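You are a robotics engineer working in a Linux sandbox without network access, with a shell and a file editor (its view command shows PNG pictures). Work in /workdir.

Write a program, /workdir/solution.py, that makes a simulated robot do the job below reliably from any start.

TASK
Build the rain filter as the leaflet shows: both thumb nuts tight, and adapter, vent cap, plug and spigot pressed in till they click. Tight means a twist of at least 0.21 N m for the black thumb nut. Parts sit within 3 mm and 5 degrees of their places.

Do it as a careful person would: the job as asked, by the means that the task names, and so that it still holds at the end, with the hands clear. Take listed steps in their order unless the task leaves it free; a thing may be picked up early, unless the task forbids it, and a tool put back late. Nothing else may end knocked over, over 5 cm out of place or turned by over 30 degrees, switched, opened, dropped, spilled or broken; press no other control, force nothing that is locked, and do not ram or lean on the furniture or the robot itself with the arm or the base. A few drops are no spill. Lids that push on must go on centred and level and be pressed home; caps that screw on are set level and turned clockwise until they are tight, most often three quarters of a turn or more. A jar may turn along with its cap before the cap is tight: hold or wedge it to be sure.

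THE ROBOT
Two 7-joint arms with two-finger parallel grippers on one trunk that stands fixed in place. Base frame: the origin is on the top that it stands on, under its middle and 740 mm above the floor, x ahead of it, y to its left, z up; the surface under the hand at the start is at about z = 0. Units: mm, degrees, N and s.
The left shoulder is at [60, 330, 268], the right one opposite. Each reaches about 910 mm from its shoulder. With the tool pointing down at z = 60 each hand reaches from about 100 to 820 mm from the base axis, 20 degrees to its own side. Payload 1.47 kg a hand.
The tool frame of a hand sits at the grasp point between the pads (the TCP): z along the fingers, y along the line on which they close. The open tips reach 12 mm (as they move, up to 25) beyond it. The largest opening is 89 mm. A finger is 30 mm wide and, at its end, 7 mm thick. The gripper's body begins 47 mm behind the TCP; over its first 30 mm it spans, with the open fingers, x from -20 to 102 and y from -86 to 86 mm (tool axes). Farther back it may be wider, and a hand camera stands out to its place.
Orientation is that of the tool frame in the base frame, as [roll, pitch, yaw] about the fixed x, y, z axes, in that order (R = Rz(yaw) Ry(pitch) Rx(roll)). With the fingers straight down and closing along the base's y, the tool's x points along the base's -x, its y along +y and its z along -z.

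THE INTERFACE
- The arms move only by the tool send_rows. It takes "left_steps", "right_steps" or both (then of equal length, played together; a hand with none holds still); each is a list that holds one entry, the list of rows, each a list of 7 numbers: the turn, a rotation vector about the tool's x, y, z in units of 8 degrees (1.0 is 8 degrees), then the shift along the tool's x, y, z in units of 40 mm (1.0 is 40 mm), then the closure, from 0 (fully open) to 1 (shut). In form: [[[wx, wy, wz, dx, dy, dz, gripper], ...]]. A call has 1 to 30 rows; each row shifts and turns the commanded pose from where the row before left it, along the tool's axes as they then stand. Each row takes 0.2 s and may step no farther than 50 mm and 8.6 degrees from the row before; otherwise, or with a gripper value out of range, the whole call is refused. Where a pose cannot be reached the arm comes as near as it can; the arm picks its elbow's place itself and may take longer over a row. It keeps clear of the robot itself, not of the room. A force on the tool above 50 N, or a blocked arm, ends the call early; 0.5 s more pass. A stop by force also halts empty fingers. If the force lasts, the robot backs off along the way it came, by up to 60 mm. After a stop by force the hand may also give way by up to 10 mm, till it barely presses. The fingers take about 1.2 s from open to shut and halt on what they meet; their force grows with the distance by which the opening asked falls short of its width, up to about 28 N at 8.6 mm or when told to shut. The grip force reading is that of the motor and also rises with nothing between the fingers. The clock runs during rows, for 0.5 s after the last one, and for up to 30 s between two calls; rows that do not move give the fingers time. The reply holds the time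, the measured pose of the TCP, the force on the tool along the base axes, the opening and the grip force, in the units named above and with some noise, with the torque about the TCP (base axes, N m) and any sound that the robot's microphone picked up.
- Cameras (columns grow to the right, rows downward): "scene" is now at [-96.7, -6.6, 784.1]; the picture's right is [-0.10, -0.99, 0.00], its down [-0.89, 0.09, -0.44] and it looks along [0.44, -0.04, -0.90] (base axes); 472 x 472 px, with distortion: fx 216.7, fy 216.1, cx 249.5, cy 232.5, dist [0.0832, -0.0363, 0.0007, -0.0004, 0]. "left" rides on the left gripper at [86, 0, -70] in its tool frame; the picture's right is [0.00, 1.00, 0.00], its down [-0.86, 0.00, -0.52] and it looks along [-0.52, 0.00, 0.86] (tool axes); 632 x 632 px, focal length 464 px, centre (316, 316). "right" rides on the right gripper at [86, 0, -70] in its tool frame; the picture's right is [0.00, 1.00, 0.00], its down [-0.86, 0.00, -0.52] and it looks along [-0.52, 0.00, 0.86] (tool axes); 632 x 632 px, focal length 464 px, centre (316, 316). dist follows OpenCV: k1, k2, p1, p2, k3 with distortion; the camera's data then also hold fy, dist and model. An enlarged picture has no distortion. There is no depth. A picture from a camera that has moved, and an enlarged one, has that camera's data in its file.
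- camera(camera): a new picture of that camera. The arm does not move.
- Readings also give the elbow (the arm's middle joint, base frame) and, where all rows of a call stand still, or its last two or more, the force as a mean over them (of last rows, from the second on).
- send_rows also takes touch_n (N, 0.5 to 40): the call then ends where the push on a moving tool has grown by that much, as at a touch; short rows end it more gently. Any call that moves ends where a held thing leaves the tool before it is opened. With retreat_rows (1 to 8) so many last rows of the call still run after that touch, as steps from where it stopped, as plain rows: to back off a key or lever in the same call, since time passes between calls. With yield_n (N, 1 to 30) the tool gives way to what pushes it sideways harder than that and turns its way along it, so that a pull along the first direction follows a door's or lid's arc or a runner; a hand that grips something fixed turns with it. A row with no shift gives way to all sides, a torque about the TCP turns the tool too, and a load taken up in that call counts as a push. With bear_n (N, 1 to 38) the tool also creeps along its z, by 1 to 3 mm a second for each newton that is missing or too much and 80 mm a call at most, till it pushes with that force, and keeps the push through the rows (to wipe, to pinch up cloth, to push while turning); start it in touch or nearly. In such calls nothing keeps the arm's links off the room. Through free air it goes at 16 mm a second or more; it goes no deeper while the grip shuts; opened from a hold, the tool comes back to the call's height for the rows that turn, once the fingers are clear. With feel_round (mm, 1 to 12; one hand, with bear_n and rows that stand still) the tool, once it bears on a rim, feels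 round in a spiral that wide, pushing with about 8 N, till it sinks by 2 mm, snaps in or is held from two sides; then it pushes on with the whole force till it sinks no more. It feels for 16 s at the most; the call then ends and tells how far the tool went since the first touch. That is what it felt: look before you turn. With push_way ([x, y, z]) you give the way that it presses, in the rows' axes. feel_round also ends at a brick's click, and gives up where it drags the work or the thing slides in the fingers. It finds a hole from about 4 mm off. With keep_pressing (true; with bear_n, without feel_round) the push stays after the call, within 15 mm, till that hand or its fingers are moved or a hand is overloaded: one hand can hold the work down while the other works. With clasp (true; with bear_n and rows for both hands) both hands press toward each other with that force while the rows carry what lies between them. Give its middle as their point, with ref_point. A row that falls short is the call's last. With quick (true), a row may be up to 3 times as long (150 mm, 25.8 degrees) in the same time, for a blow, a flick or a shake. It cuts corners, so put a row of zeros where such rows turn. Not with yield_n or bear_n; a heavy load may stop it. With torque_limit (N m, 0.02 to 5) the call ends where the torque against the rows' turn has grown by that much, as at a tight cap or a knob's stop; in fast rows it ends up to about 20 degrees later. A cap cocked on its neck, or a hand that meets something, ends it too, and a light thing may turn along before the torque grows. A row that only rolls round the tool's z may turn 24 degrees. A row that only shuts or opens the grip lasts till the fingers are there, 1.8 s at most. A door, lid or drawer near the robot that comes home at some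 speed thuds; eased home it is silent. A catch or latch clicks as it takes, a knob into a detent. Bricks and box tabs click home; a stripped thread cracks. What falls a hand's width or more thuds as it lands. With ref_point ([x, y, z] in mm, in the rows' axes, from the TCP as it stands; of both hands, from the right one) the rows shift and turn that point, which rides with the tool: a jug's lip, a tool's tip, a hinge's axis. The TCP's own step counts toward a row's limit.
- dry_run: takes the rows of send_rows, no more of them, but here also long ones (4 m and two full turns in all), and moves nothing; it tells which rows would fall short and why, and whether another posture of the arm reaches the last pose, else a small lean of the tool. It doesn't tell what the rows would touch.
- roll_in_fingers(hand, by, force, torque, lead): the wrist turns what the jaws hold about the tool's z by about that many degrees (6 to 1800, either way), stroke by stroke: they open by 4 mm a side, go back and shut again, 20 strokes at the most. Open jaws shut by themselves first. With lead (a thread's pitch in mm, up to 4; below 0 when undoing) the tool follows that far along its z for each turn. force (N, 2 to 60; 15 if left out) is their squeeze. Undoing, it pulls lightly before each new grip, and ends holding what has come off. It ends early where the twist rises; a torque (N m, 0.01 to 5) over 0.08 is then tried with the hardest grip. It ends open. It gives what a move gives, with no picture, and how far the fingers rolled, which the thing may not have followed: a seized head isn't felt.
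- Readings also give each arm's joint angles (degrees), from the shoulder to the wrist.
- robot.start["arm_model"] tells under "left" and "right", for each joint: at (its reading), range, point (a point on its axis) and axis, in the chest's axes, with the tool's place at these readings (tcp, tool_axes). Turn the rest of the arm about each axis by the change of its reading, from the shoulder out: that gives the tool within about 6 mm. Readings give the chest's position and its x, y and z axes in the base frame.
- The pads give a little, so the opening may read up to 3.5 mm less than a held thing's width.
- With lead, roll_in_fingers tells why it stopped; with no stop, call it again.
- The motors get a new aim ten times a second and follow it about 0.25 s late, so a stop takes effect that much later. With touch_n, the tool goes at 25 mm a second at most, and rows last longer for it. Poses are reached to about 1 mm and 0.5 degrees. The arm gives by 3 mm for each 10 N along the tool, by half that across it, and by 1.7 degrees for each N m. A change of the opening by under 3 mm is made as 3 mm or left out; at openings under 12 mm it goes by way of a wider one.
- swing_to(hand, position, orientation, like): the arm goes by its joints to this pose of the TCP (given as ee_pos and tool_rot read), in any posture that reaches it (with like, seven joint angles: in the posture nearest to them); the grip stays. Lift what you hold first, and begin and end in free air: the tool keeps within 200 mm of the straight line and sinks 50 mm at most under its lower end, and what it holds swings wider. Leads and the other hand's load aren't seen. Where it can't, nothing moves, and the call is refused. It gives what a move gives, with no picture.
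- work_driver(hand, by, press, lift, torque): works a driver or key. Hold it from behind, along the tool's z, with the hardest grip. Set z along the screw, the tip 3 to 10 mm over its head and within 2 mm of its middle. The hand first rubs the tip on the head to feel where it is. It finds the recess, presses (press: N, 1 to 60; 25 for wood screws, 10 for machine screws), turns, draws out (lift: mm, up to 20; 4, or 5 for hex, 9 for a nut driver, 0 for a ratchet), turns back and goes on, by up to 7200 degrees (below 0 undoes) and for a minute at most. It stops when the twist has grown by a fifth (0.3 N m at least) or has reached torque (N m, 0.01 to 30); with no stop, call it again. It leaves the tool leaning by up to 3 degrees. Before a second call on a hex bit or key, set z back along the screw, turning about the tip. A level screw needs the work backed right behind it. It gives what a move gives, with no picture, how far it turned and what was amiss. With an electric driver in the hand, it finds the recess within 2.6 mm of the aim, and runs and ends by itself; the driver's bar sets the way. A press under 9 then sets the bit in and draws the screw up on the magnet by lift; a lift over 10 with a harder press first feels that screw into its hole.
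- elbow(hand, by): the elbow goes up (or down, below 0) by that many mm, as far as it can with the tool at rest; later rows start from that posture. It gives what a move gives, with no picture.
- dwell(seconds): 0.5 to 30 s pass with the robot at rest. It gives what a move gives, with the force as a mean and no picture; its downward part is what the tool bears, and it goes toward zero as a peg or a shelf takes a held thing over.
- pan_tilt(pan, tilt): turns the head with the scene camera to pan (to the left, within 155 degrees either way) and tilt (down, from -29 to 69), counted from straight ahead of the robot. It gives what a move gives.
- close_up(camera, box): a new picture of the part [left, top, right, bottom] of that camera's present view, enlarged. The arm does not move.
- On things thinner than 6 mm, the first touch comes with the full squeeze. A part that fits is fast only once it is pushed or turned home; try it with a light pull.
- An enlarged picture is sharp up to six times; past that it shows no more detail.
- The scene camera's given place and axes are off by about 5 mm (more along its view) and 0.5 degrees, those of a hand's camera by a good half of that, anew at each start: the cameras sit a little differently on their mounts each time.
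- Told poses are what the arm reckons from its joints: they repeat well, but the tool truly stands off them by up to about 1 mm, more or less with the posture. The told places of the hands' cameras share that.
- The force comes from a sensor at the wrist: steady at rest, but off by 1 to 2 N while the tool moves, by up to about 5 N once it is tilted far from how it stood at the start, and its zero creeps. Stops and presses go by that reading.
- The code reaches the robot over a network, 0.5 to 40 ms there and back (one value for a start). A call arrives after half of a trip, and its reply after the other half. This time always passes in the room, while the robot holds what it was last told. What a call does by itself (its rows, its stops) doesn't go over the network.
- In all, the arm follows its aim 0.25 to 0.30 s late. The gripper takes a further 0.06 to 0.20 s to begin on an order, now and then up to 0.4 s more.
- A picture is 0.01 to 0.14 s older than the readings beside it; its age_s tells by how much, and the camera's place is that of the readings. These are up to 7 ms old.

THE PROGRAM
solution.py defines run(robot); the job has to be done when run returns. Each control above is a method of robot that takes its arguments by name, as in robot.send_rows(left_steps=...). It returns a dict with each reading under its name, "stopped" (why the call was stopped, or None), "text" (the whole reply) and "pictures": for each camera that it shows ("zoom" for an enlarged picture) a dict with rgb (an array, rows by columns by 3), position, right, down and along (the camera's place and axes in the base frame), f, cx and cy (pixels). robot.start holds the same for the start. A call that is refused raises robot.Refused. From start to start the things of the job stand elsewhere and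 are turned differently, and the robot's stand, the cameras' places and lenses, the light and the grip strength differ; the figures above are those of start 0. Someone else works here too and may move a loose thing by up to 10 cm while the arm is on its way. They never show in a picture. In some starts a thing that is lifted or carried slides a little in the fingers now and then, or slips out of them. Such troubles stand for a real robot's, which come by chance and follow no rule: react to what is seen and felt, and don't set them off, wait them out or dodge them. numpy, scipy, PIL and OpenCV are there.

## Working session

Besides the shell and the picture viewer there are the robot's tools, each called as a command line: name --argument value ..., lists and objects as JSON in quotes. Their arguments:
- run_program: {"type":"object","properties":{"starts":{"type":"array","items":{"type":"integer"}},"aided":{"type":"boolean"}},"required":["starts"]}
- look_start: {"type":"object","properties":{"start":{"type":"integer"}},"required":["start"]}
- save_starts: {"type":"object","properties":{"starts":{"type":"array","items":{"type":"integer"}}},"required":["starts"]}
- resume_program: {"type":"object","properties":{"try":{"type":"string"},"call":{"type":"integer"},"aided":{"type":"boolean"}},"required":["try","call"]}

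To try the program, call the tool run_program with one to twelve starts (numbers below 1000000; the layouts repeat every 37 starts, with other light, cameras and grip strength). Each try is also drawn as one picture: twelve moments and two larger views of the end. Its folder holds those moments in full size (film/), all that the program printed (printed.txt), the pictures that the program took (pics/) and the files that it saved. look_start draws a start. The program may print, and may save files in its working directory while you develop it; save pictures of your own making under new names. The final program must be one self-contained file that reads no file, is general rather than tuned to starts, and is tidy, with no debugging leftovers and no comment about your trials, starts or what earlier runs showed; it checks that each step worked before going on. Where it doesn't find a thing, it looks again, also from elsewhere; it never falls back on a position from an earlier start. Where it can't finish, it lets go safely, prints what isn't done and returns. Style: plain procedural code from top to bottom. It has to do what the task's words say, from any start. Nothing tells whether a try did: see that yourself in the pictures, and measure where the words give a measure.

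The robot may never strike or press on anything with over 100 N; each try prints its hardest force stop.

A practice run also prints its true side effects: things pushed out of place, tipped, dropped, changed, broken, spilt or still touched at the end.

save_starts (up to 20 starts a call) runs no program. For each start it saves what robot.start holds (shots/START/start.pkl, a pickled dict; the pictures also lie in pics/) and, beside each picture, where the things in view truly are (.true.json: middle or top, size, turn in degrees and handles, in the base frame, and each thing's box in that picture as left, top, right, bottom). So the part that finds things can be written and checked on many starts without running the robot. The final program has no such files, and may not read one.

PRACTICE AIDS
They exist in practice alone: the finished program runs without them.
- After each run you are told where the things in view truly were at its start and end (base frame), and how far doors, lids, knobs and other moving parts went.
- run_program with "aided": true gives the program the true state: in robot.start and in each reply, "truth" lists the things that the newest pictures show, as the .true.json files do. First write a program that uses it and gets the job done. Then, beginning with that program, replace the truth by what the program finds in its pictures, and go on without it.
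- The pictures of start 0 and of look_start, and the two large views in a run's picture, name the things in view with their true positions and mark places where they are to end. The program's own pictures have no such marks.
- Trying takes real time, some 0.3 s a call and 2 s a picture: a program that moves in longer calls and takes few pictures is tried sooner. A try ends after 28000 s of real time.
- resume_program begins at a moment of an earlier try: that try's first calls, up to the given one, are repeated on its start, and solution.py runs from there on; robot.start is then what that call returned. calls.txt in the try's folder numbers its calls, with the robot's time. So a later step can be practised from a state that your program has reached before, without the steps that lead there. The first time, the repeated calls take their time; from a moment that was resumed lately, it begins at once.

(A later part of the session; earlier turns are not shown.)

```bash
cd /workdir && ls && wc -l src/*.py && cat dev/t50.py && cat src/a_geometry.py src/b_shapes.py
```

```text
__pycache__
dev
pics
runs
shots
solution.py
src
start0
v
  202 src/a_geometry.py
  122 src/b_shapes.py
  103 src/c_arm.py
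  263 src/d_moves.py
  158 src/e_grips.py
  130 src/f_fitting.py
  230 src/g_finding.py
   99 src/h_looking.py
  463 src/i_steps.py
 1770 total
exec(open('/workdir/dev/states.py').read())
R=Run('025_start43'); job=job_at(R,213); print(job.working,[posture(job,h) for h in HANDS],[tool(job,h)[:3,3] for h in HANDS])
job.working='left'; arm=job.arms['left']
ob=room(job)+arm_shape(job,'right',posture(job,'right')); a=posture(job,'left')[None]
print(link_room(arm,a,ob),clearance(ob,carry_each(tool_poses(arm,a),hand_points(OPEN,10))))
t=time.time()
try: print(route(job,PARKED))
except Trouble as e: print(e,time.time()-t)
from types import SimpleNamespace

import cv2
import numpy as np
from scipy import ndimage
from scipy.optimize import least_squares
from scipy.sparse.csgraph import dijkstra
from scipy.spatial.transform import Rotation

UP = np.array([0.0, 0.0, 1.0])


# ---------------------------------------------------------------- poses (4 x 4, mm and degrees)

def frame(place=(0, 0, 0), axes=None):
    pose = np.eye(4)
    pose[:3, 3] = place
    if axes is not None:
        pose[:3, :3] = axes
    return pose


def shift(x=0.0, y=0.0, z=0.0):
    return frame((x, y, z))


def turn(x=0.0, y=0.0, z=0.0):
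    """The pose that turns by this rotation vector."""
    return frame(axes=cv2.Rodrigues(np.radians([float(x), float(y), float(z)]))[0])


def inverse(pose):
    return frame(-pose[:3, :3].T @ pose[:3, 3], pose[:3, :3].T)


def carry(pose, points):
    return np.asarray(points, float) @ pose[:3, :3].T + pose[:3, 3]


def carry_each(poses, points):
    return points @ poses[:, :3, :3].transpose(0, 2, 1) + poses[:, None, :3, 3]


def turn_of(pose):
    return np.degrees(Rotation.from_matrix(pose[:3, :3]).as_rotvec())


def nudged(pose, by):
    """The pose shifted by by[:3] and turned by by[3:], both in its own axes."""
    return pose @ shift(*by[:3]) @ turn(*by[3:])


def unit(v):
    return v / np.maximum(np.linalg.norm(v, axis=-1, keepdims=True), 1e-9)


def heading(v):
    return np.degrees(np.arctan2(v[1], v[0]))


# ---------------------------------------------------------------- shapes: lists of prisms

def prism(half_x, half_y, low, high, corner=0.0, wall=0.0, at=None, edges=True):
    """An upright prism on a rounded rectangle; hollow if it has a wall."""
    at = np.eye(4) if at is None else at
    return dict(half=np.array([half_x, half_y, (high - low) / 2]), corner=corner, wall=wall,
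                at=at @ shift(z=(low + high) / 2), edges=edges)


def block(xs, ys, zs, **more):
    middle = shift(np.mean(xs), np.mean(ys))
    return prism(np.ptp(xs) / 2, np.ptp(ys) / 2, min(zs), max(zs), at=middle, **more)


def rod(radius, low, high, bore=0.0, **more):
    return prism(radius, radius, low, high, radius, radius - bore if bore else 0.0, **more)


def ball(radius, at=None):
    return rod(radius, -radius, radius, at=at, edges="ball")


def placed(shape, pose):
    return [dict(solid, at=pose @ solid["at"]) for solid in shape]


def distance(shape, points):
    """Signed distance of each point from the shape."""
    points = np.asarray(points, np.float32)
    nearest = np.full(points.shape[:-1], 1e3, np.float32)
    for solid in shape:
        at = solid["at"].astype(np.float32)
        local = np.abs((points - at[:3, 3]) @ at[:3, :3]) - solid["half"].astype(np.float32)
        x, y, z = local[..., 0] + solid["corner"], local[..., 1] + solid["corner"], local[..., 2]
        if solid["edges"] == "ball":
            nearest = np.minimum(nearest, np.sqrt(x * x + y * y + (z + solid["corner"]) ** 2) - solid["corner"])
            continue
        side = np.hypot(np.maximum(x, 0), np.maximum(y, 0)) + np.minimum(np.maximum(x, y), 0) - solid["corner"]
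        if solid["wall"]:
            side = np.abs(side + solid["wall"] / 2) - solid["wall"] / 2
        away = np.hypot(np.maximum(side, 0), np.maximum(z, 0)) + np.minimum(np.maximum(side, z), 0)
        nearest = np.minimum(nearest, away)
    return nearest


def clearance(shape, points, radii=0.0, enough=30.0):
    """For each set of points (or balls), its least distance from the shape, up to enough."""
    flat = np.asarray(points, np.float32).reshape(-1, 3)
    gaps = np.full(len(flat), 1e3, np.float32)
    low, high, beyond = flat.min(0), flat.max(0), enough + np.max(radii)
    x, y, z = flat.T.copy()
    for solid in shape:
        middle, reach = solid["at"][:3, 3], np.abs(solid["at"][:3, :3]) @ solid["half"] + beyond
        if (middle + reach > low).all() and (middle - reach < high).all():
            near = np.flatnonzero((np.abs(x - float(middle[0])) < reach[0]) & (np.abs(y - float(middle[1])) < reach[1])
                                  & (np.abs(z - float(middle[2])) < reach[2]))
            gaps[near] = np.minimum(gaps[near], distance([solid], flat[near]))
    return np.minimum((gaps.reshape(np.shape(points)[:-1]) - radii).min(-1), enough)


def loop(half_x, half_y, corner, step):
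    """Points and tangents round a rounded rectangle."""
    points, tangents = [], []
    for k in range(4):
        out = np.array([np.cos(k * np.pi / 2), np.sin(k * np.pi / 2)])
        along = np.array([-out[1], out[0]])
        reach, span = ((half_x, half_y - corner), (half_y, half_x - corner))[k % 2]
        count = int(round(2 * span / step))
        for s in (np.arange(count) + 0.5) / max(count, 1) * 2 - 1:
            points.append(out * reach + along * span * s)
            tangents.append(along)
        count = int(np.ceil(corner * np.pi / 2 / step))
        for a in (np.arange(count) + 0.5) / max(count, 1) * np.pi / 2:
            points.append(out * (reach - corner + corner * np.cos(a)) + along * (span + corner * np.sin(a)))
            tangents.append(along * np.cos(a) - out * np.sin(a))
    return np.reshape(points, (-1, 2)), np.reshape(tangents, (-1, 2))


def outline(shape, eye, step):
    """Points and tangents on the edges of a shape, and on its contours as seen from eye."""
    points, tangents = [], []
    for solid in shape:
        if not solid["edges"]:
            continue
        (half_x, half_y, half_z), corner, wall = solid["half"], solid["corner"], solid["wall"]
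        seen_from = carry(inverse(solid["at"]), eye)
        own, ways = [], []
        if solid["edges"] == "ball":
            far = np.linalg.norm(seen_from)
            ring, way = loop(*[half_x * np.sqrt(1 - (half_x / far) ** 2)] * 3, step)
            across = unit(np.cross(seen_from, [0.6, 0.8, 0.0]))
            plane = np.array([across, np.cross(seen_from / far, across)])
            own, ways = [ring @ plane + seen_from * (half_x / far) ** 2], [way @ plane]
        elif solid["edges"] == "dome":
            ring, way = loop(half_x, half_y, corner, step / 2)
            above = seen_from[2] - half_z
            skyline = (((seen_from[:2] - ring) * ring).sum(1) * 0.8 / corner + above) * above < 0
            own, ways = [np.c_[ring, np.full(len(ring), half_z)][skyline]], [np.c_[way, np.zeros(len(ring))][skyline]]
        else:
            for inset in (0.0, wall) if wall else (0.0,):
                ring, way = loop(half_x - inset, half_y - inset, max(corner - inset, 0), step)
                for z in {"top": [half_z], "bottom": [-half_z], "sides": []}.get(solid["edges"], [-half_z, half_z]):
                    own.append(np.c_[ring, np.full(len(ring), z)])
                    ways.append(np.c_[way, np.zeros(len(ring))])
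            posts = []
            if corner == 0:
                posts = [(half_x * a, half_y * b) for a in (-1, 1) for b in (-1, 1)]
            elif corner == half_x == half_y and np.hypot(*seen_from[:2]) > corner:
                graze = np.arccos(corner / np.hypot(*seen_from[:2]))
                bearing = np.arctan2(seen_from[1], seen_from[0])
                posts = [(corner * np.cos(a), corner * np.sin(a)) for a in (bearing - graze, bearing + graze)]
            count = int(round(2 * half_z / step)) if solid["edges"] in (True, "sides") else 0
            for post in posts if count else []:
                own.append(np.c_[np.tile(post, (count, 1)), ((np.arange(count) + 0.5) / count * 2 - 1) * half_z])
                ways.append(np.tile(UP, (count, 1)))
        if own:
            points.append(carry(solid["at"], np.vstack(own)))
            tangents.append(np.vstack(ways) @ solid["at"][:3, :3].T)
    return np.vstack(points), np.vstack(tangents)


def in_sight(points, eye, shape):
    """Which points the shape does not hide from eye."""
    if not len(points):
        return np.zeros(0, bool)
    middle = points.mean(0)
    line = np.linspace(middle, eye, 12)
    beam = np.linspace(np.linalg.norm(points - middle, axis=1).max(), 0, 12) + np.linalg.norm(eye - middle) / 20
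    apart = np.linalg.norm(np.array([solid["at"][:3, 3] for solid in shape])[:, None] - line, axis=2) - beam
    shape = [solid for solid, gap in zip(shape, apart.min(1)) if gap < np.linalg.norm(solid["half"])]
    way = unit(eye - points)
    whole = np.linalg.norm(eye - points, axis=1)
    gone = np.full(len(points), 0.6)
    free = np.ones(len(points), bool)
    for k in range(20):
        active = np.flatnonzero(free & (gone < whole - 5))
        if not len(active):
            break
        gap = distance(shape, points[active] + way[active] * gone[active, None])
        free[active] = gap > -0.08
        gone[active] += np.maximum(gap, 0.6 + 0.25 * k)
    return free


# ---------------------------------------------------------------- what the things look like

RIM = 95.0                     # top of the housing's walls
FLOOR = 20.0                   # its inner floor
STAND_TOP = 50.0               # where the lid lies at first
BASKET_Y, BALL_Y, STUD_Y = 72.0, -82.0, 138.0
PORTS = {"plug": shift(-61, BASKET_Y, 42) @ turn(y=-90), "spigot": shift(-61, BALL_Y, 60) @ turn(y=-90)}
NUTS = ("first nut", "second nut")
SLOTS = {"weir plate": 20.0, "coarse screen": -10.0, "fine screen": -40.0}
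NUT_PITCH, NUT_TRAVEL = 1.25, 7.5
# In the leaflet's order: what takes the part, its pose there at the first touch, how deep it goes in, from how far it comes.
SEATS = {
    "basket": ("housing", shift(0, BASKET_Y, FLOOR), 14, 85),
    "ball": ("housing", shift(0, BALL_Y, FLOOR + 18), 8, 70),
    **{name: ("housing", shift(0, y, FLOOR), RIM - FLOOR, 100) for name, y in SLOTS.items()},
    "lid": ("housing", shift(z=RIM), 20, 45),
    **{name: ("housing", shift(0, side * STUD_Y, RIM + 5 + NUT_TRAVEL), 7, 35) for name, side in zip(NUTS, (1, -1))},
    "adapter": ("lid", shift(0, BASKET_Y, 8.3), 14, 35),
    "vent cap": ("lid", shift(0, BALL_Y, 7.3), 10, 35),
    **{name: ("housing", port @ shift(z=1.8), 10, 17) for name, port in PORTS.items()},
}

HOUSING = [prism(49, 114, 0, RIM, wall=4.1, edges="top"), prism(45, 110, 0, FLOOR, edges=False),
           rod(30, 0, 30, 27.7, at=shift(y=BASKET_Y), edges="top"), rod(23.55, 0, 46, 21.2, at=shift(y=BALL_Y), edges="top"),
           *[rod(13, -13, 0, 9.6, at=port, edges="top") for port in PORTS.values()],
           *[block((-11.7, 11.7), (side * 114, side * 149.8), (0, 94.2), edges="top") for side in (-1, 1)],
           *[block((-11.6, 11.6), (side * 150, side * 171.8), (-20, 4.4), edges="top") for side in (-1, 1)],
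           *[rod(3.8, RIM, 114.5, at=shift(y=side * STUD_Y), edges="sides") for side in (-1, 1)],
           *[block((side * 39.5, side * 46), (-46.5, 26.5), (0, RIM), edges=False) for side in (-1, 1)]]
LID = [prism(49.2, 114, 0, 5, edges="top"), prism(5.2, 31.6, 5, 26.1, edges="top"), prism(6, 32, 5, 25, edges=False),
       rod(28, 5, 22.2, 25.5, at=shift(y=BASKET_Y), edges="top"), rod(6.4, 5, 17, at=shift(y=BALL_Y), edges="top"),
       *[block((-13.9, 13.9), (side * 114, side * 151.8), (0, 5), edges="top") for side in (-1, 1)],
       *[rod(4.75, 0, 5, at=shift(y=side * STUD_Y), edges="top") for side in (-1, 1)]]
PLATE = [prism(44, 3, 0, 72)]
NUT = [rod(14.65, 4, 16), rod(8, 0, 4), rod(4.3, 0, 16, edges="ends")]
STOPPER = [rod(13, 0, 22), rod(8, -10, 0, edges="sides"), rod(6.7, -13, -10, edges="bottom")]
SHAPES = {
    "housing": HOUSING, "lid": LID, "weir plate": PLATE, "coarse screen": PLATE, "fine screen": PLATE,
    "basket": [rod(28, 58, 72, 25.7), rod(24.3, 0, 8), rod(26, 8, 58, 24, edges=False)],
    "ball": [ball(18)],
    "first nut": NUT, "second nut": NUT,
    "adapter": [prism(40.3, 28.9, 20, 43, 11, 2.6), rod(24.5, 0, 21.5, 20.5), rod(28.5, 20, 23, 22, edges=False),
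                prism(40, 28.6, 20, 23, 11, 6, edges=False), *[block((side * 22, side * 36), (-24, 24), (20, 23), edges=False) for side in (-1, 1)]],
    "vent cap": [rod(12, 0, 16), rod(9.6, 0, 10, edges="bottom"), rod(8.3, 16, 19, edges="dome")],
    "plug": STOPPER, "spigot": STOPPER + [rod(6.5, 22, 41), rod(3.9, -13, 41, edges="ends")],
    "stand": [prism(47, 100, 0, STAND_TOP)],
    "rack": [prism(52, 65, -20, 8, edges="top"), *[block((side * 45, side * 52), (-60, 60), (8, 30), edges="top") for side in (-1, 1)],
             *[rod(3.5, 8, 9, at=shift(y=y), edges="top") for y in (-20, 20)]],
    "board": [prism(104.8, 69.8, -20, 8, edges="top"), rod(12.5, 8, 11, 10, at=shift(67.5, 36), edges="top"),
              *[rod(3.5, 8, 16.5, at=shift(5, y), edges="top") for y in (-36, 36)],
              *[block((-85, -52), (y - 2, y + 2), (8, 12.5), edges="top") for y in (-44, -28, 28, 44)]],
    "leaflet": [prism(148, 210, -40, 0, at=turn(y=-63) @ shift(148), edges="top"),
                block((20, 193), (-210, 210), (0, 30), edges=False)],
}
# Spaces that the arms keep out of: the work places next door, the verge before them (into which only the fingers
# dip, after a part that lies there), and the whole bench as long as it is not known.
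ZONES = {"neighbours": [block((-150, 600), (-1400, -560), (0, 120)), block((220, 600), (-1400, -470), (0, 270)),
                        block((-300, 600), (400, 1400), (0, 60))],
         "verge": [block((-150, 600), (-560, -455), (0, 45))],
         "anything": [block((130, 740), (-1400, 1400), (0, 130)), block((220, 740), (-1400, 1400), (0, 275))]}
SHAPES.update(ZONES)
BENCH = [block((-500, 1500), (-2000, 2000), (-100, 0)), block((735, 900), (-2000, 2000), (0, 1500))]
STAND = [rod(50, 0, 50), rod(36, 50, 85), block((-80, 67), (-32, 32), (80, 103)),
         rod(16, 0, 720, at=shift(-12, 0, 100) @ turn(y=-9)), block((-160, -70), (-45, 45), (740, 830)),
         *[rod(radius, 0, top, at=shift(60, y)) for y in (-330, 330) for radius, top in ((64, 22), (50, 160))],
         *[block((-38, 20), (y - 24, y + 24), (0, 62)) for y in (-330, 330)]]
# The robot keeps its hands, taken as a few balls, out of these columns round its arms' feet.
ARM_BASES = [rod(radius, low, high, at=shift(60, y))
             for y in (-330, 330) for radius, low, high in ((70, 0, 200), (78, 200, 330))]
HULL_PLACES = np.array([(0, 0, 18), (0, 0, -100), (0, 0, -150), (0, -75, -45), (0, 75, -45), (108, 0, -75)])
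HULL_RADII = np.array([23.6, 54, 54, 2, 2, 4])


def tip_reach(opening):
    """How far the finger tips reach beyond the TCP."""
    return np.sqrt(53 ** 2 - (opening / 2 - 9.6) ** 2) - 28.1


def pad_shape(opening):
    """The finger tips as the hand's camera sees them."""
    solids = []
    for side in (-1, 1):
        at = shift(0, side * opening / 2, tip_reach(opening) - 19.9) @ turn(x=-90 * side)
        solids += [prism(14.65, 18.63, 0, 2, 3, at=at), prism(15.65, 18.3, 2, 7, 1.2, at=at, edges="top")]
    return solids


def finger_shape(opening):
    tip, inner = tip_reach(opening), opening / 2
    knuckle = np.array([np.interp(opening, (0, 45, 89), (51, 70, 86)), np.interp(opening, (0, 45, 89), (-37, -49, -66))])
    solids = []
    for side in (-1, 1):
        link = (knuckle - (inner + 13, tip - 43)) * (side, 1)
        at = shift(0, side * (inner + 13), tip - 43) @ turn(x=-np.degrees(np.arctan2(link[0], link[1])))
        solids += [block((-15.3, 15.3), (side * inner, side * (inner + 7)), (tip - 41, tip)),
                   block((-9, 9), (side * (inner + 7), side * (inner + 13)), (tip - 41, tip - 10), edges=False),
                   block((-15, 15), (side * (inner + 3), side * (inner + 15)), (-50, tip - 41), edges=False),
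                   block((-8, 8), (0, side * 12), (0, np.hypot(*link)), edges=False) | dict(at=at @ shift(0, side * 6, np.hypot(*link) / 2))]
    return solids


def hand_shape(opening):
    return finger_shape(opening) + [prism(26, 52, -85, -47, 10), prism(36, 52, -150, -85, 25), rod(40, -200, -150),
                                    block((-57, -28), (-17, 17), (-119, -79)),
                                    prism(14, 14, -13, 13, at=shift(91, 0, -80) @ turn(y=-31)),
                                    prism(30, 6, -6, 6, at=shift(58, 0, -104) @ turn(y=-31))]


def skin(shape, step):
    """Points spread over the surface of a shape."""
    points = []
    for solid in shape:
        half_x, half_y, half_z = solid["half"]
        ring = np.vstack([loop(half_x, half_y, solid["corner"], step)[0],
                          [(a * half_x, b * half_y) for a in (-1, 1) for b in (-1, 1)] if not solid["corner"] else np.zeros((0, 2))])
        layers = [np.c_[ring, np.full(len(ring), z)] for z in np.linspace(-half_z, half_z, int(half_z / step) + 2)]
        if solid["edges"] == "ball":
            layers = [np.c_[ring * np.cos(a), np.full(len(ring), half_z * np.sin(a))] for a in np.linspace(-1.5, 1.5, 9)]
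        points.append(carry(solid["at"], np.vstack(layers)))
    return np.vstack(points)
```

```bash
cd /workdir && cat src/c_arm.py src/d_moves.py
```

```text
# ---------------------------------------------------------------- the arms' geometry

JOINT_MARGIN = np.array([8, 6, 8, 4, 8, 6, 18])
JOINT_WEIGHT = np.array([1, 1.2, 0.8, 0.8, 0.5, 0.5, 0.25])
PARKED = np.array([-150.0, -20, 0, 110, 0, 90, 0])


def chain(arm, angles):
    """For each row of joint angles, how each of the seven links stands against the start."""
    change = np.radians(np.atleast_2d(angles) - arm["at"])
    links, total = [], np.eye(4)
    for k in range(7):
        cross = np.cross(np.eye(3), arm["axis"][k])
        step = np.tile(np.eye(4), (len(change), 1, 1))
        step[:, :3, :3] += np.sin(change[:, k, None, None]) * cross + (1 - np.cos(change[:, k, None, None])) * (cross @ cross)
        step[:, :3, 3] = arm["point"][k] - step[:, :3, :3] @ arm["point"][k]
        total = total @ step
        links.append(total)
    return np.stack(links, 1)


def tool_poses(arm, angles):
    return chain(arm, angles)[:, 6] @ arm["tool"]


def describe_arm(start, hand):
    """Joint axes and a string of balls that wraps the links, as they stand at the start."""
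    model = start["arm_model"][hand]
    chest = frame(start["chest position"], np.transpose(start["chest axes"]))
    point, axis = carry(chest, model["point"]), unit(np.array(model["axis"]) @ chest[:3, :3].T)
    arm = dict(at=np.array(model["at"]), range=np.array(model["range"]), point=point, axis=axis,
               tool=frame(start[hand + "_ee_pos"], Rotation.from_euler("xyz", start[hand + "_tool_rot"], degrees=True).as_matrix()))
    arm["clockwise"] = np.sign(axis[6] @ arm["tool"][:3, 2])
    shoulder, top, elbow, wrist, knuckle = point[1], point[2], point[3], point[4], point[6]
    upper, fore = unit(top - shoulder), axis[4] * np.sign(axis[4] @ (wrist - elbow))
    bend = wrist - fore * (fore @ (wrist - elbow))
    side = 1 if hand == "right" else -1
    shoulder_side, elbow_side, wrist_side = side * axis[1], -side * axis[3], side * axis[5]
    spans = [(0, shoulder - 120 * UP, shoulder, 47),
             (1, shoulder + 80 * shoulder_side, shoulder + 75 * shoulder_side + 70 * upper, 48),
             (1, shoulder + 55 * shoulder_side + 100 * upper, shoulder + 150 * upper, 47),
             (2, shoulder + 190 * upper, elbow, 46),
             (3, elbow + 70 * elbow_side, bend + 60 * elbow_side + 60 * fore, 44),
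             (3, bend + 40 * elbow_side + 90 * fore, bend + 140 * fore, 44),
             (4, bend + 180 * fore, wrist - 100 * fore, 42),
             (4, wrist - 70 * fore + 30 * wrist_side, wrist + 45 * wrist_side, 36),
             (5, wrist, knuckle, 42), (5, knuckle, knuckle - 105 * arm["tool"][:3, 2], 42)]
    balls = []
    for link, begin, end, radius in spans:
        for part in np.linspace(0, 1, int(np.linalg.norm(end - begin) / 45) + 2):
            balls.append([link, radius, *(begin + part * (end - begin))])
    balls = np.array(balls)
    arm.update(ball_link=balls[:, 0].astype(int), ball_radius=balls[:, 1], ball_place=balls[:, 2:])
    return arm


def link_balls(arm, angles):
    links = chain(arm, angles)[:, arm["ball_link"]]
    return np.einsum("nbij,bj->nbi", links[..., :3, :3], arm["ball_place"]) + links[..., :3, 3]


def solve_angles(arm, poses, angles, pull=0.1, rounds=45):
    """From these angles, joint angles that give each pose, and whether they do. A pull keeps the elbow up."""
    angles = np.array(angles, float)
    low, high = arm["range"][:, 0] + JOINT_MARGIN, arm["range"][:, 1] - JOINT_MARGIN
    for k in range(rounds):
        links = chain(arm, angles)
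        tools = links[:, 6] @ arm["tool"]
        axes = np.einsum("njab,jb->nja", links[..., :3, :3], arm["axis"])
        points = np.einsum("njab,jb->nja", links[..., :3, :3], arm["point"]) + links[..., :3, 3]
        slopes = np.concatenate([np.cross(axes, tools[:, None, :3, 3] - points) / 250, axes], 2).transpose(0, 2, 1)
        twist = Rotation.from_matrix(poses[:, :3, :3] @ tools[:, :3, :3].transpose(0, 2, 1)).as_rotvec()
        miss = np.c_[(poses[:, :3, 3] - tools[:, :3, 3]) / 250, twist]
        size = np.linalg.norm(miss, axis=1)
        if not np.any(pull) and size.max() < 2e-4:
            break
        drift = -np.radians(angles) * (0, 0, 1, 0, 0.15, 0, 0) * pull * (k < rounds - 10)
        wanted = miss * np.minimum(1, 0.5 / np.maximum(size, 1e-9))[:, None] - np.einsum("nij,nj->ni", slopes, drift)
        stiffness = slopes @ slopes.transpose(0, 2, 1) + np.eye(6) * (1e-4 + 0.02 * np.minimum(size, 1))[:, None, None]
        step = np.einsum("nij,ni->nj", slopes, np.linalg.solve(stiffness, wanted[..., None])[..., 0]) + drift
        angles = np.clip(angles + np.degrees(step), low, high)
    return angles, size < 1e-3


def first_angles(arm, poses):
    """A rough posture for each pose: facing it, elbow up, the wrist rolled about right."""
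    wrists = poses[:, :3, 3] - 250 * poses[:, :3, 2] - arm["point"][1]
    angles = np.tile([0.0, 0, 0, 100, 0, 80, 0], (len(poses), 1))
    angles[:, 0] = np.degrees(np.arctan2(wrists[:, 1], wrists[:, 0])) * np.sign(arm["axis"][0, 2])
    links = chain(arm, angles)[:, 6]
    twist = Rotation.from_matrix(poses[:, :3, :3] @ (links @ arm["tool"])[:, :3, :3].transpose(0, 2, 1)).as_quat(canonical=True)
    along = np.einsum("ni,ni->n", twist[:, :3], links[:, :3, :3] @ arm["axis"][6])
    angles[:, 6] = np.degrees(2 * np.arctan2(along, twist[:, 3]))
    return angles


def awkwardness(arm, angles):
    """A cost for postures near the joints' ends, with the elbow swung out or with the arm stretched."""
    room = np.minimum(angles - arm["range"][:, 0], arm["range"][:, 1] - angles)
    return ((np.maximum(1 - room / (30, 25, 30, 22, 30, 25, 45), 0) ** 2).sum(-1) * 4
            + (angles[..., 2] / 60) ** 2 + np.maximum(1 - angles[..., 3] / 60, 0) * 4)


# ---------------------------------------------------------------- moving an arm

HANDS = ("left", "right")
OPEN = 88.8
STILL = [0.0] * 6
HARDEST_PUSH = 47.0


class Trouble(Exception):
    """A step did not work."""


def call(job, control, **arguments):
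    """Call the robot, and note its readings and whether something clicked."""
    try:
        reply = getattr(job.robot, control)(**arguments)
    except job.robot.Refused as refusal:
        raise Trouble(f"{control} was refused: {refusal}")
    job.now = job.now if control == "camera" else reply
    job.clicked |= "snap" in str(reply.get("heard"))
    return reply


def tool(job, hand):
    return frame(job.now[hand + "_ee_pos"], Rotation.from_euler("xyz", job.now[hand + "_tool_rot"], degrees=True).as_matrix())


def posture(job, hand):
    return np.array(job.now[hand + "_joint angles"], float)


def width(job, hand):
    return job.now[hand + "_grip_width"]


def force(job, hand):
    return np.array(job.now.get(hand + "_mean force", job.now[hand + "_force"]), float)


def other(hand):
    return HANDS[hand == "left"]


def room(job, without=()):
    """The shape of everything that stands about."""
    return BENCH + STAND + [solid for name, pose in job.places.items() if name not in without
                            for solid in placed(SHAPES[name], pose)]


def arm_shape(job, hand, angles):
    arm = job.arms[hand]
    balls = [ball(radius + 22, frame(place)) for radius, place in zip(arm["ball_radius"], link_balls(arm, angles)[0])]
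    return balls + placed(hand_shape(OPEN), tool_poses(arm, angles)[0])


def hand_points(opening, step):
    solids = hand_shape(opening)
    return np.vstack([skin(solids[:8], step), skin(solids[8:], 14)])


def link_room(arm, angles, obstacles):
    """How far the links stay from the obstacles, and the hand from the robot itself, in each posture."""
    balls, moving = link_balls(arm, angles), arm["ball_link"] > 0
    inner = arm["ball_link"] < 3
    hull = carry_each(tool_poses(arm, angles), HULL_PLACES)
    own = np.linalg.norm(hull[:, :, None] - balls[:, None, inner], axis=-1) - arm["ball_radius"][inner]
    return np.min([clearance(obstacles, balls[:, moving], arm["ball_radius"][moving]),
                   (own.min(2) - HULL_RADII).min(1) - 10, clearance(ARM_BASES, hull, HULL_RADII)], 0)


def least_room(job):
    """The room that the arm needs. Plans for a part that is not yet held leave more, as it may come to sit a little off."""
    return 4.0 if job.held else 6.0


def reach(job, hand, poses, obstacles):
    """For each tool pose, the posture and its cost (infinite where there is none)."""
    arm = job.arms[hand]
    seeds = first_angles(arm, poses)
    seeds = np.vstack([seeds, seeds + (-45, -30, 45, 30, 0, 0, 0), seeds + (45, -30, -45, 30, 0, 0, 0)])
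    angles, arrived = solve_angles(arm, np.tile(poses, (3, 1, 1)), seeds, pull=np.repeat([[0.15], [0.0], [0.0]], len(poses), 0))
    cost = np.full(len(angles), np.inf)
    if arrived.any():
        free = link_room(arm, angles[arrived], obstacles)
        cost[arrived] = np.where(free > least_room(job), awkwardness(arm, angles[arrived]) + (30 - free) / 10, np.inf)
    best = cost.reshape(3, -1).argmin(0) * len(poses) + np.arange(len(poses))
    return angles[best], cost[best]


def follow(job, hand, angles, poses):
    """The postures in which the arm passes through these poses from these angles on, or None."""
    postures = []
    for pose in poses:
        angles, arrived = solve_angles(job.arms[hand], pose[None], np.atleast_2d(angles), pull=0, rounds=25)
        if not arrived[0]:
            return None
        postures.append(angles[0])
    return np.array(postures)


def shortest_way(stops, open_way, blocked):
    """The shortest chain of stops from the first to the second whose legs are all open; or None."""
    lengths, tested = np.linalg.norm((stops[:, None] - stops) * JOINT_WEIGHT, axis=2) + 12, set()
    for a, b in blocked:
        lengths[a, b] = lengths[b, a] = 0
    for attempt in range(1500):
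        before, order = dijkstra(lengths, indices=1, return_predecessors=True)[1], [0]
        while before[order[-1]] >= 0:
            order.append(before[order[-1]])
        if len(order) == 1:
            return None
        for a, b in set(zip(order, order[1:])) - tested:
            if not open_way(stops[a], stops[b]):
                lengths[a, b] = lengths[b, a] = 0
                blocked.append((a, b))
                break
            tested.add((a, b))
        else:
            return stops[order]


def route(job, goal):
    """Postures that lead the working arm clear of everything to the goal posture."""
    hand = job.working
    arm, ends = job.arms[hand], np.array([posture(job, hand), goal])
    obstacles = room(job) + arm_shape(job, other(hand), posture(job, other(hand)))
    points = hand_points(width(job, hand), 10)
    if job.held:
        points = np.vstack([points, carry(job.held.pose, skin(SHAPES[job.held.name], 10))])

    def room_at(angles):
        return np.minimum(link_room(arm, angles, obstacles), clearance(obstacles, carry_each(tool_poses(arm, angles), points)))

    at_ends, end_poses = room_at(ends), tool_poses(arm, ends)

    def free(angles):
        return room_at(angles) >= np.minimum(18, (at_ends - 1.5 + 0.4 * np.abs(angles[:, None] - ends).max(2)).min(1))

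    def open_way(a, b):
        path = np.linspace(a, b, int(np.abs((b - a) * JOINT_WEIGHT).max() / 1.5) + 2)
        return free(path[::5]).all() and free(path).all()

    if open_way(*ends):
        return ends
    near = [shift(z=height) @ end_poses for height in (35, 70, 130, 220)] + [end_poses @ shift(z=-back) for back in (40, 90)]
    pairs = [solve_angles(arm, poses, ends, pull=0.05)[0] for poses in near]
    pairs += [ends * (1, 0, 0, 0, 0, 0, 1) + PARKED * (0, 1, 1, 1, 1, 1, 0)]
    plain, stops, blocked = np.vstack(pairs + [pair.mean(0) for pair in pairs]), ends, []
    for scatter in (0, 4, 7, 10, 14):
        more = np.clip(plain + job.chance.normal(0, scatter, plain.shape) / JOINT_WEIGHT, *(arm["range"].T * 0.97))
        stops = np.vstack([stops, more[free(more)]])
        if (way := shortest_way(stops, open_way, blocked)) is not None:
            return way
    raise Trouble(f"no free way for the {hand} arm")


def swing(job, angles):
    """Swing the working arm straight to a posture; where the robot declines, lead the tool along the same way."""
    hand = job.working
    *between, pose = tool_poses(job.arms[hand], np.linspace(posture(job, hand), angles, 5)[1:])
    try:
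        reply = call(job, "swing_to", hand=hand, position=pose[:3, 3].tolist(), like=angles.tolist(),
                     orientation=Rotation.from_matrix(pose[:3, :3]).as_euler("xyz", degrees=True).tolist())
    except Trouble:
        for stop in [*between, pose]:
            glide(job, stop)
    else:
        if reply["stopped"]:
            raise Trouble(f"the {hand} arm was stopped: {reply['stopped']}")


def travel(job, goal):
    """Bring the working arm through free air to a posture."""
    stops, job.way_back = route(job, goal), None
    for begin, end in zip(stops, stops[1:]):
        legs = np.abs((end - begin) / (55, 45, 55, 55, 90, 70, 150)).max()
        for angles in np.linspace(begin, end, int(np.ceil(legs)) + 1)[1:] if legs > 0.005 else []:
            swing(job, angles)


def park(job, hand):
    job.working = hand
    if np.abs(posture(job, hand) - PARKED).max() > 8:
        travel(job, PARKED)


def work_with(job, hand):
    park(job, other(hand))
    job.working = hand


def send(job, rows, **options):
    """Send the working hand rows of a turn (degrees) and a shift (mm), which may end with a new opening (mm);
    tell whether something stopped them."""
    hand, steps = job.working, []
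    for row in rows:
        job.openings[hand] = float(np.clip(row[6], 0, OPEN)) if len(row) > 6 else job.openings[hand]
        steps.append([*(np.array(row[:6], float) / (8, 8, 8, 40, 40, 40)).tolist(), 1 - job.openings[hand] / OPEN])
    return bool(call(job, "send_rows", **{hand + "_steps": [steps]}, **options)["stopped"])


def rows_to(begin, end, step):
    """Rows that take the tool along a straight line."""
    twist, way = turn_of(inverse(begin) @ end), end[:3, 3] - begin[:3, 3]
    count = int(min(28, max(np.linalg.norm(way) / step, np.linalg.norm(twist) / 6) + 1))
    return [[*twist / count, *(begin @ turn(*twist * k / count))[:3, :3].T @ way / count] for k in range(count)]


def nudge(job, way):
    """Shift the tool a little along the base's axes, and let it come to rest."""
    return send(job, [[0, 0, 0, *tool(job, job.working)[:3, :3].T @ way], STILL, STILL])


def glide(job, pose, within=2.0):
    """Move the tool straight through free air to a pose, and correct until it is there."""
    for attempt in range(5):
        left_over = inverse(tool(job, job.working)) @ pose
        off = max(np.linalg.norm(left_over[:3, 3]), np.linalg.norm(turn_of(left_over)))
        if off < (within if attempt < 4 else 2.0):
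            return
        rows = np.array(rows_to(tool(job, job.working), pose, 20.0)) * (1.0 if off > 1.5 else 0.6)
        if attempt < 4 and send(job, [*rows, STILL]) and (job.held or "left the tool" not in job.now["stopped"]):
            raise Trouble("the hand was stopped: " + job.now["stopped"])
    raise Trouble("the hand fell short")


def feel_toward(job, pose, touch=5.0, step=3.0):
    """Move the tool slowly toward a pose till it touches something; give how far it stays short."""
    begin = tool(job, job.working)
    send(job, rows_to(begin, pose, step), touch_n=touch)
    return (pose[:3, 3] - tool(job, job.working)[:3, 3]) @ unit(pose[:3, 3] - begin[:3, 3])


def force_at_rest(job):
    send(job, [STILL] * 3)
    return force(job, job.working)


def ease(job, wanted):
    """Give way till the force on the tool is about as wanted."""
    for attempt in range(8):
        load = force(job, job.working) - wanted
        if np.linalg.norm(load) < 3.5:
            break
        nudge(job, load * 0.3)


def push_home(job, way, unloaded, furthest):
    """Push harder and harder, giving way to the sides, till something clicks or the tool has gone too far."""
    begin = tool(job, job.working)
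    for stroke in range(30):
        load = force(job, job.working) - unloaded
        push = -load @ way
        if job.clicked or push > HARDEST_PUSH or (tool(job, job.working) - begin)[:3, 3] @ way > furthest:
            break
        if nudge(job, way * np.clip((HARDEST_PUSH + 1 - push) / 4, 0.8, 3.0) + (load + push * way) * 0.2):
            break


def set_grip(job, opening):
    send(job, [[*STILL, opening]])
```

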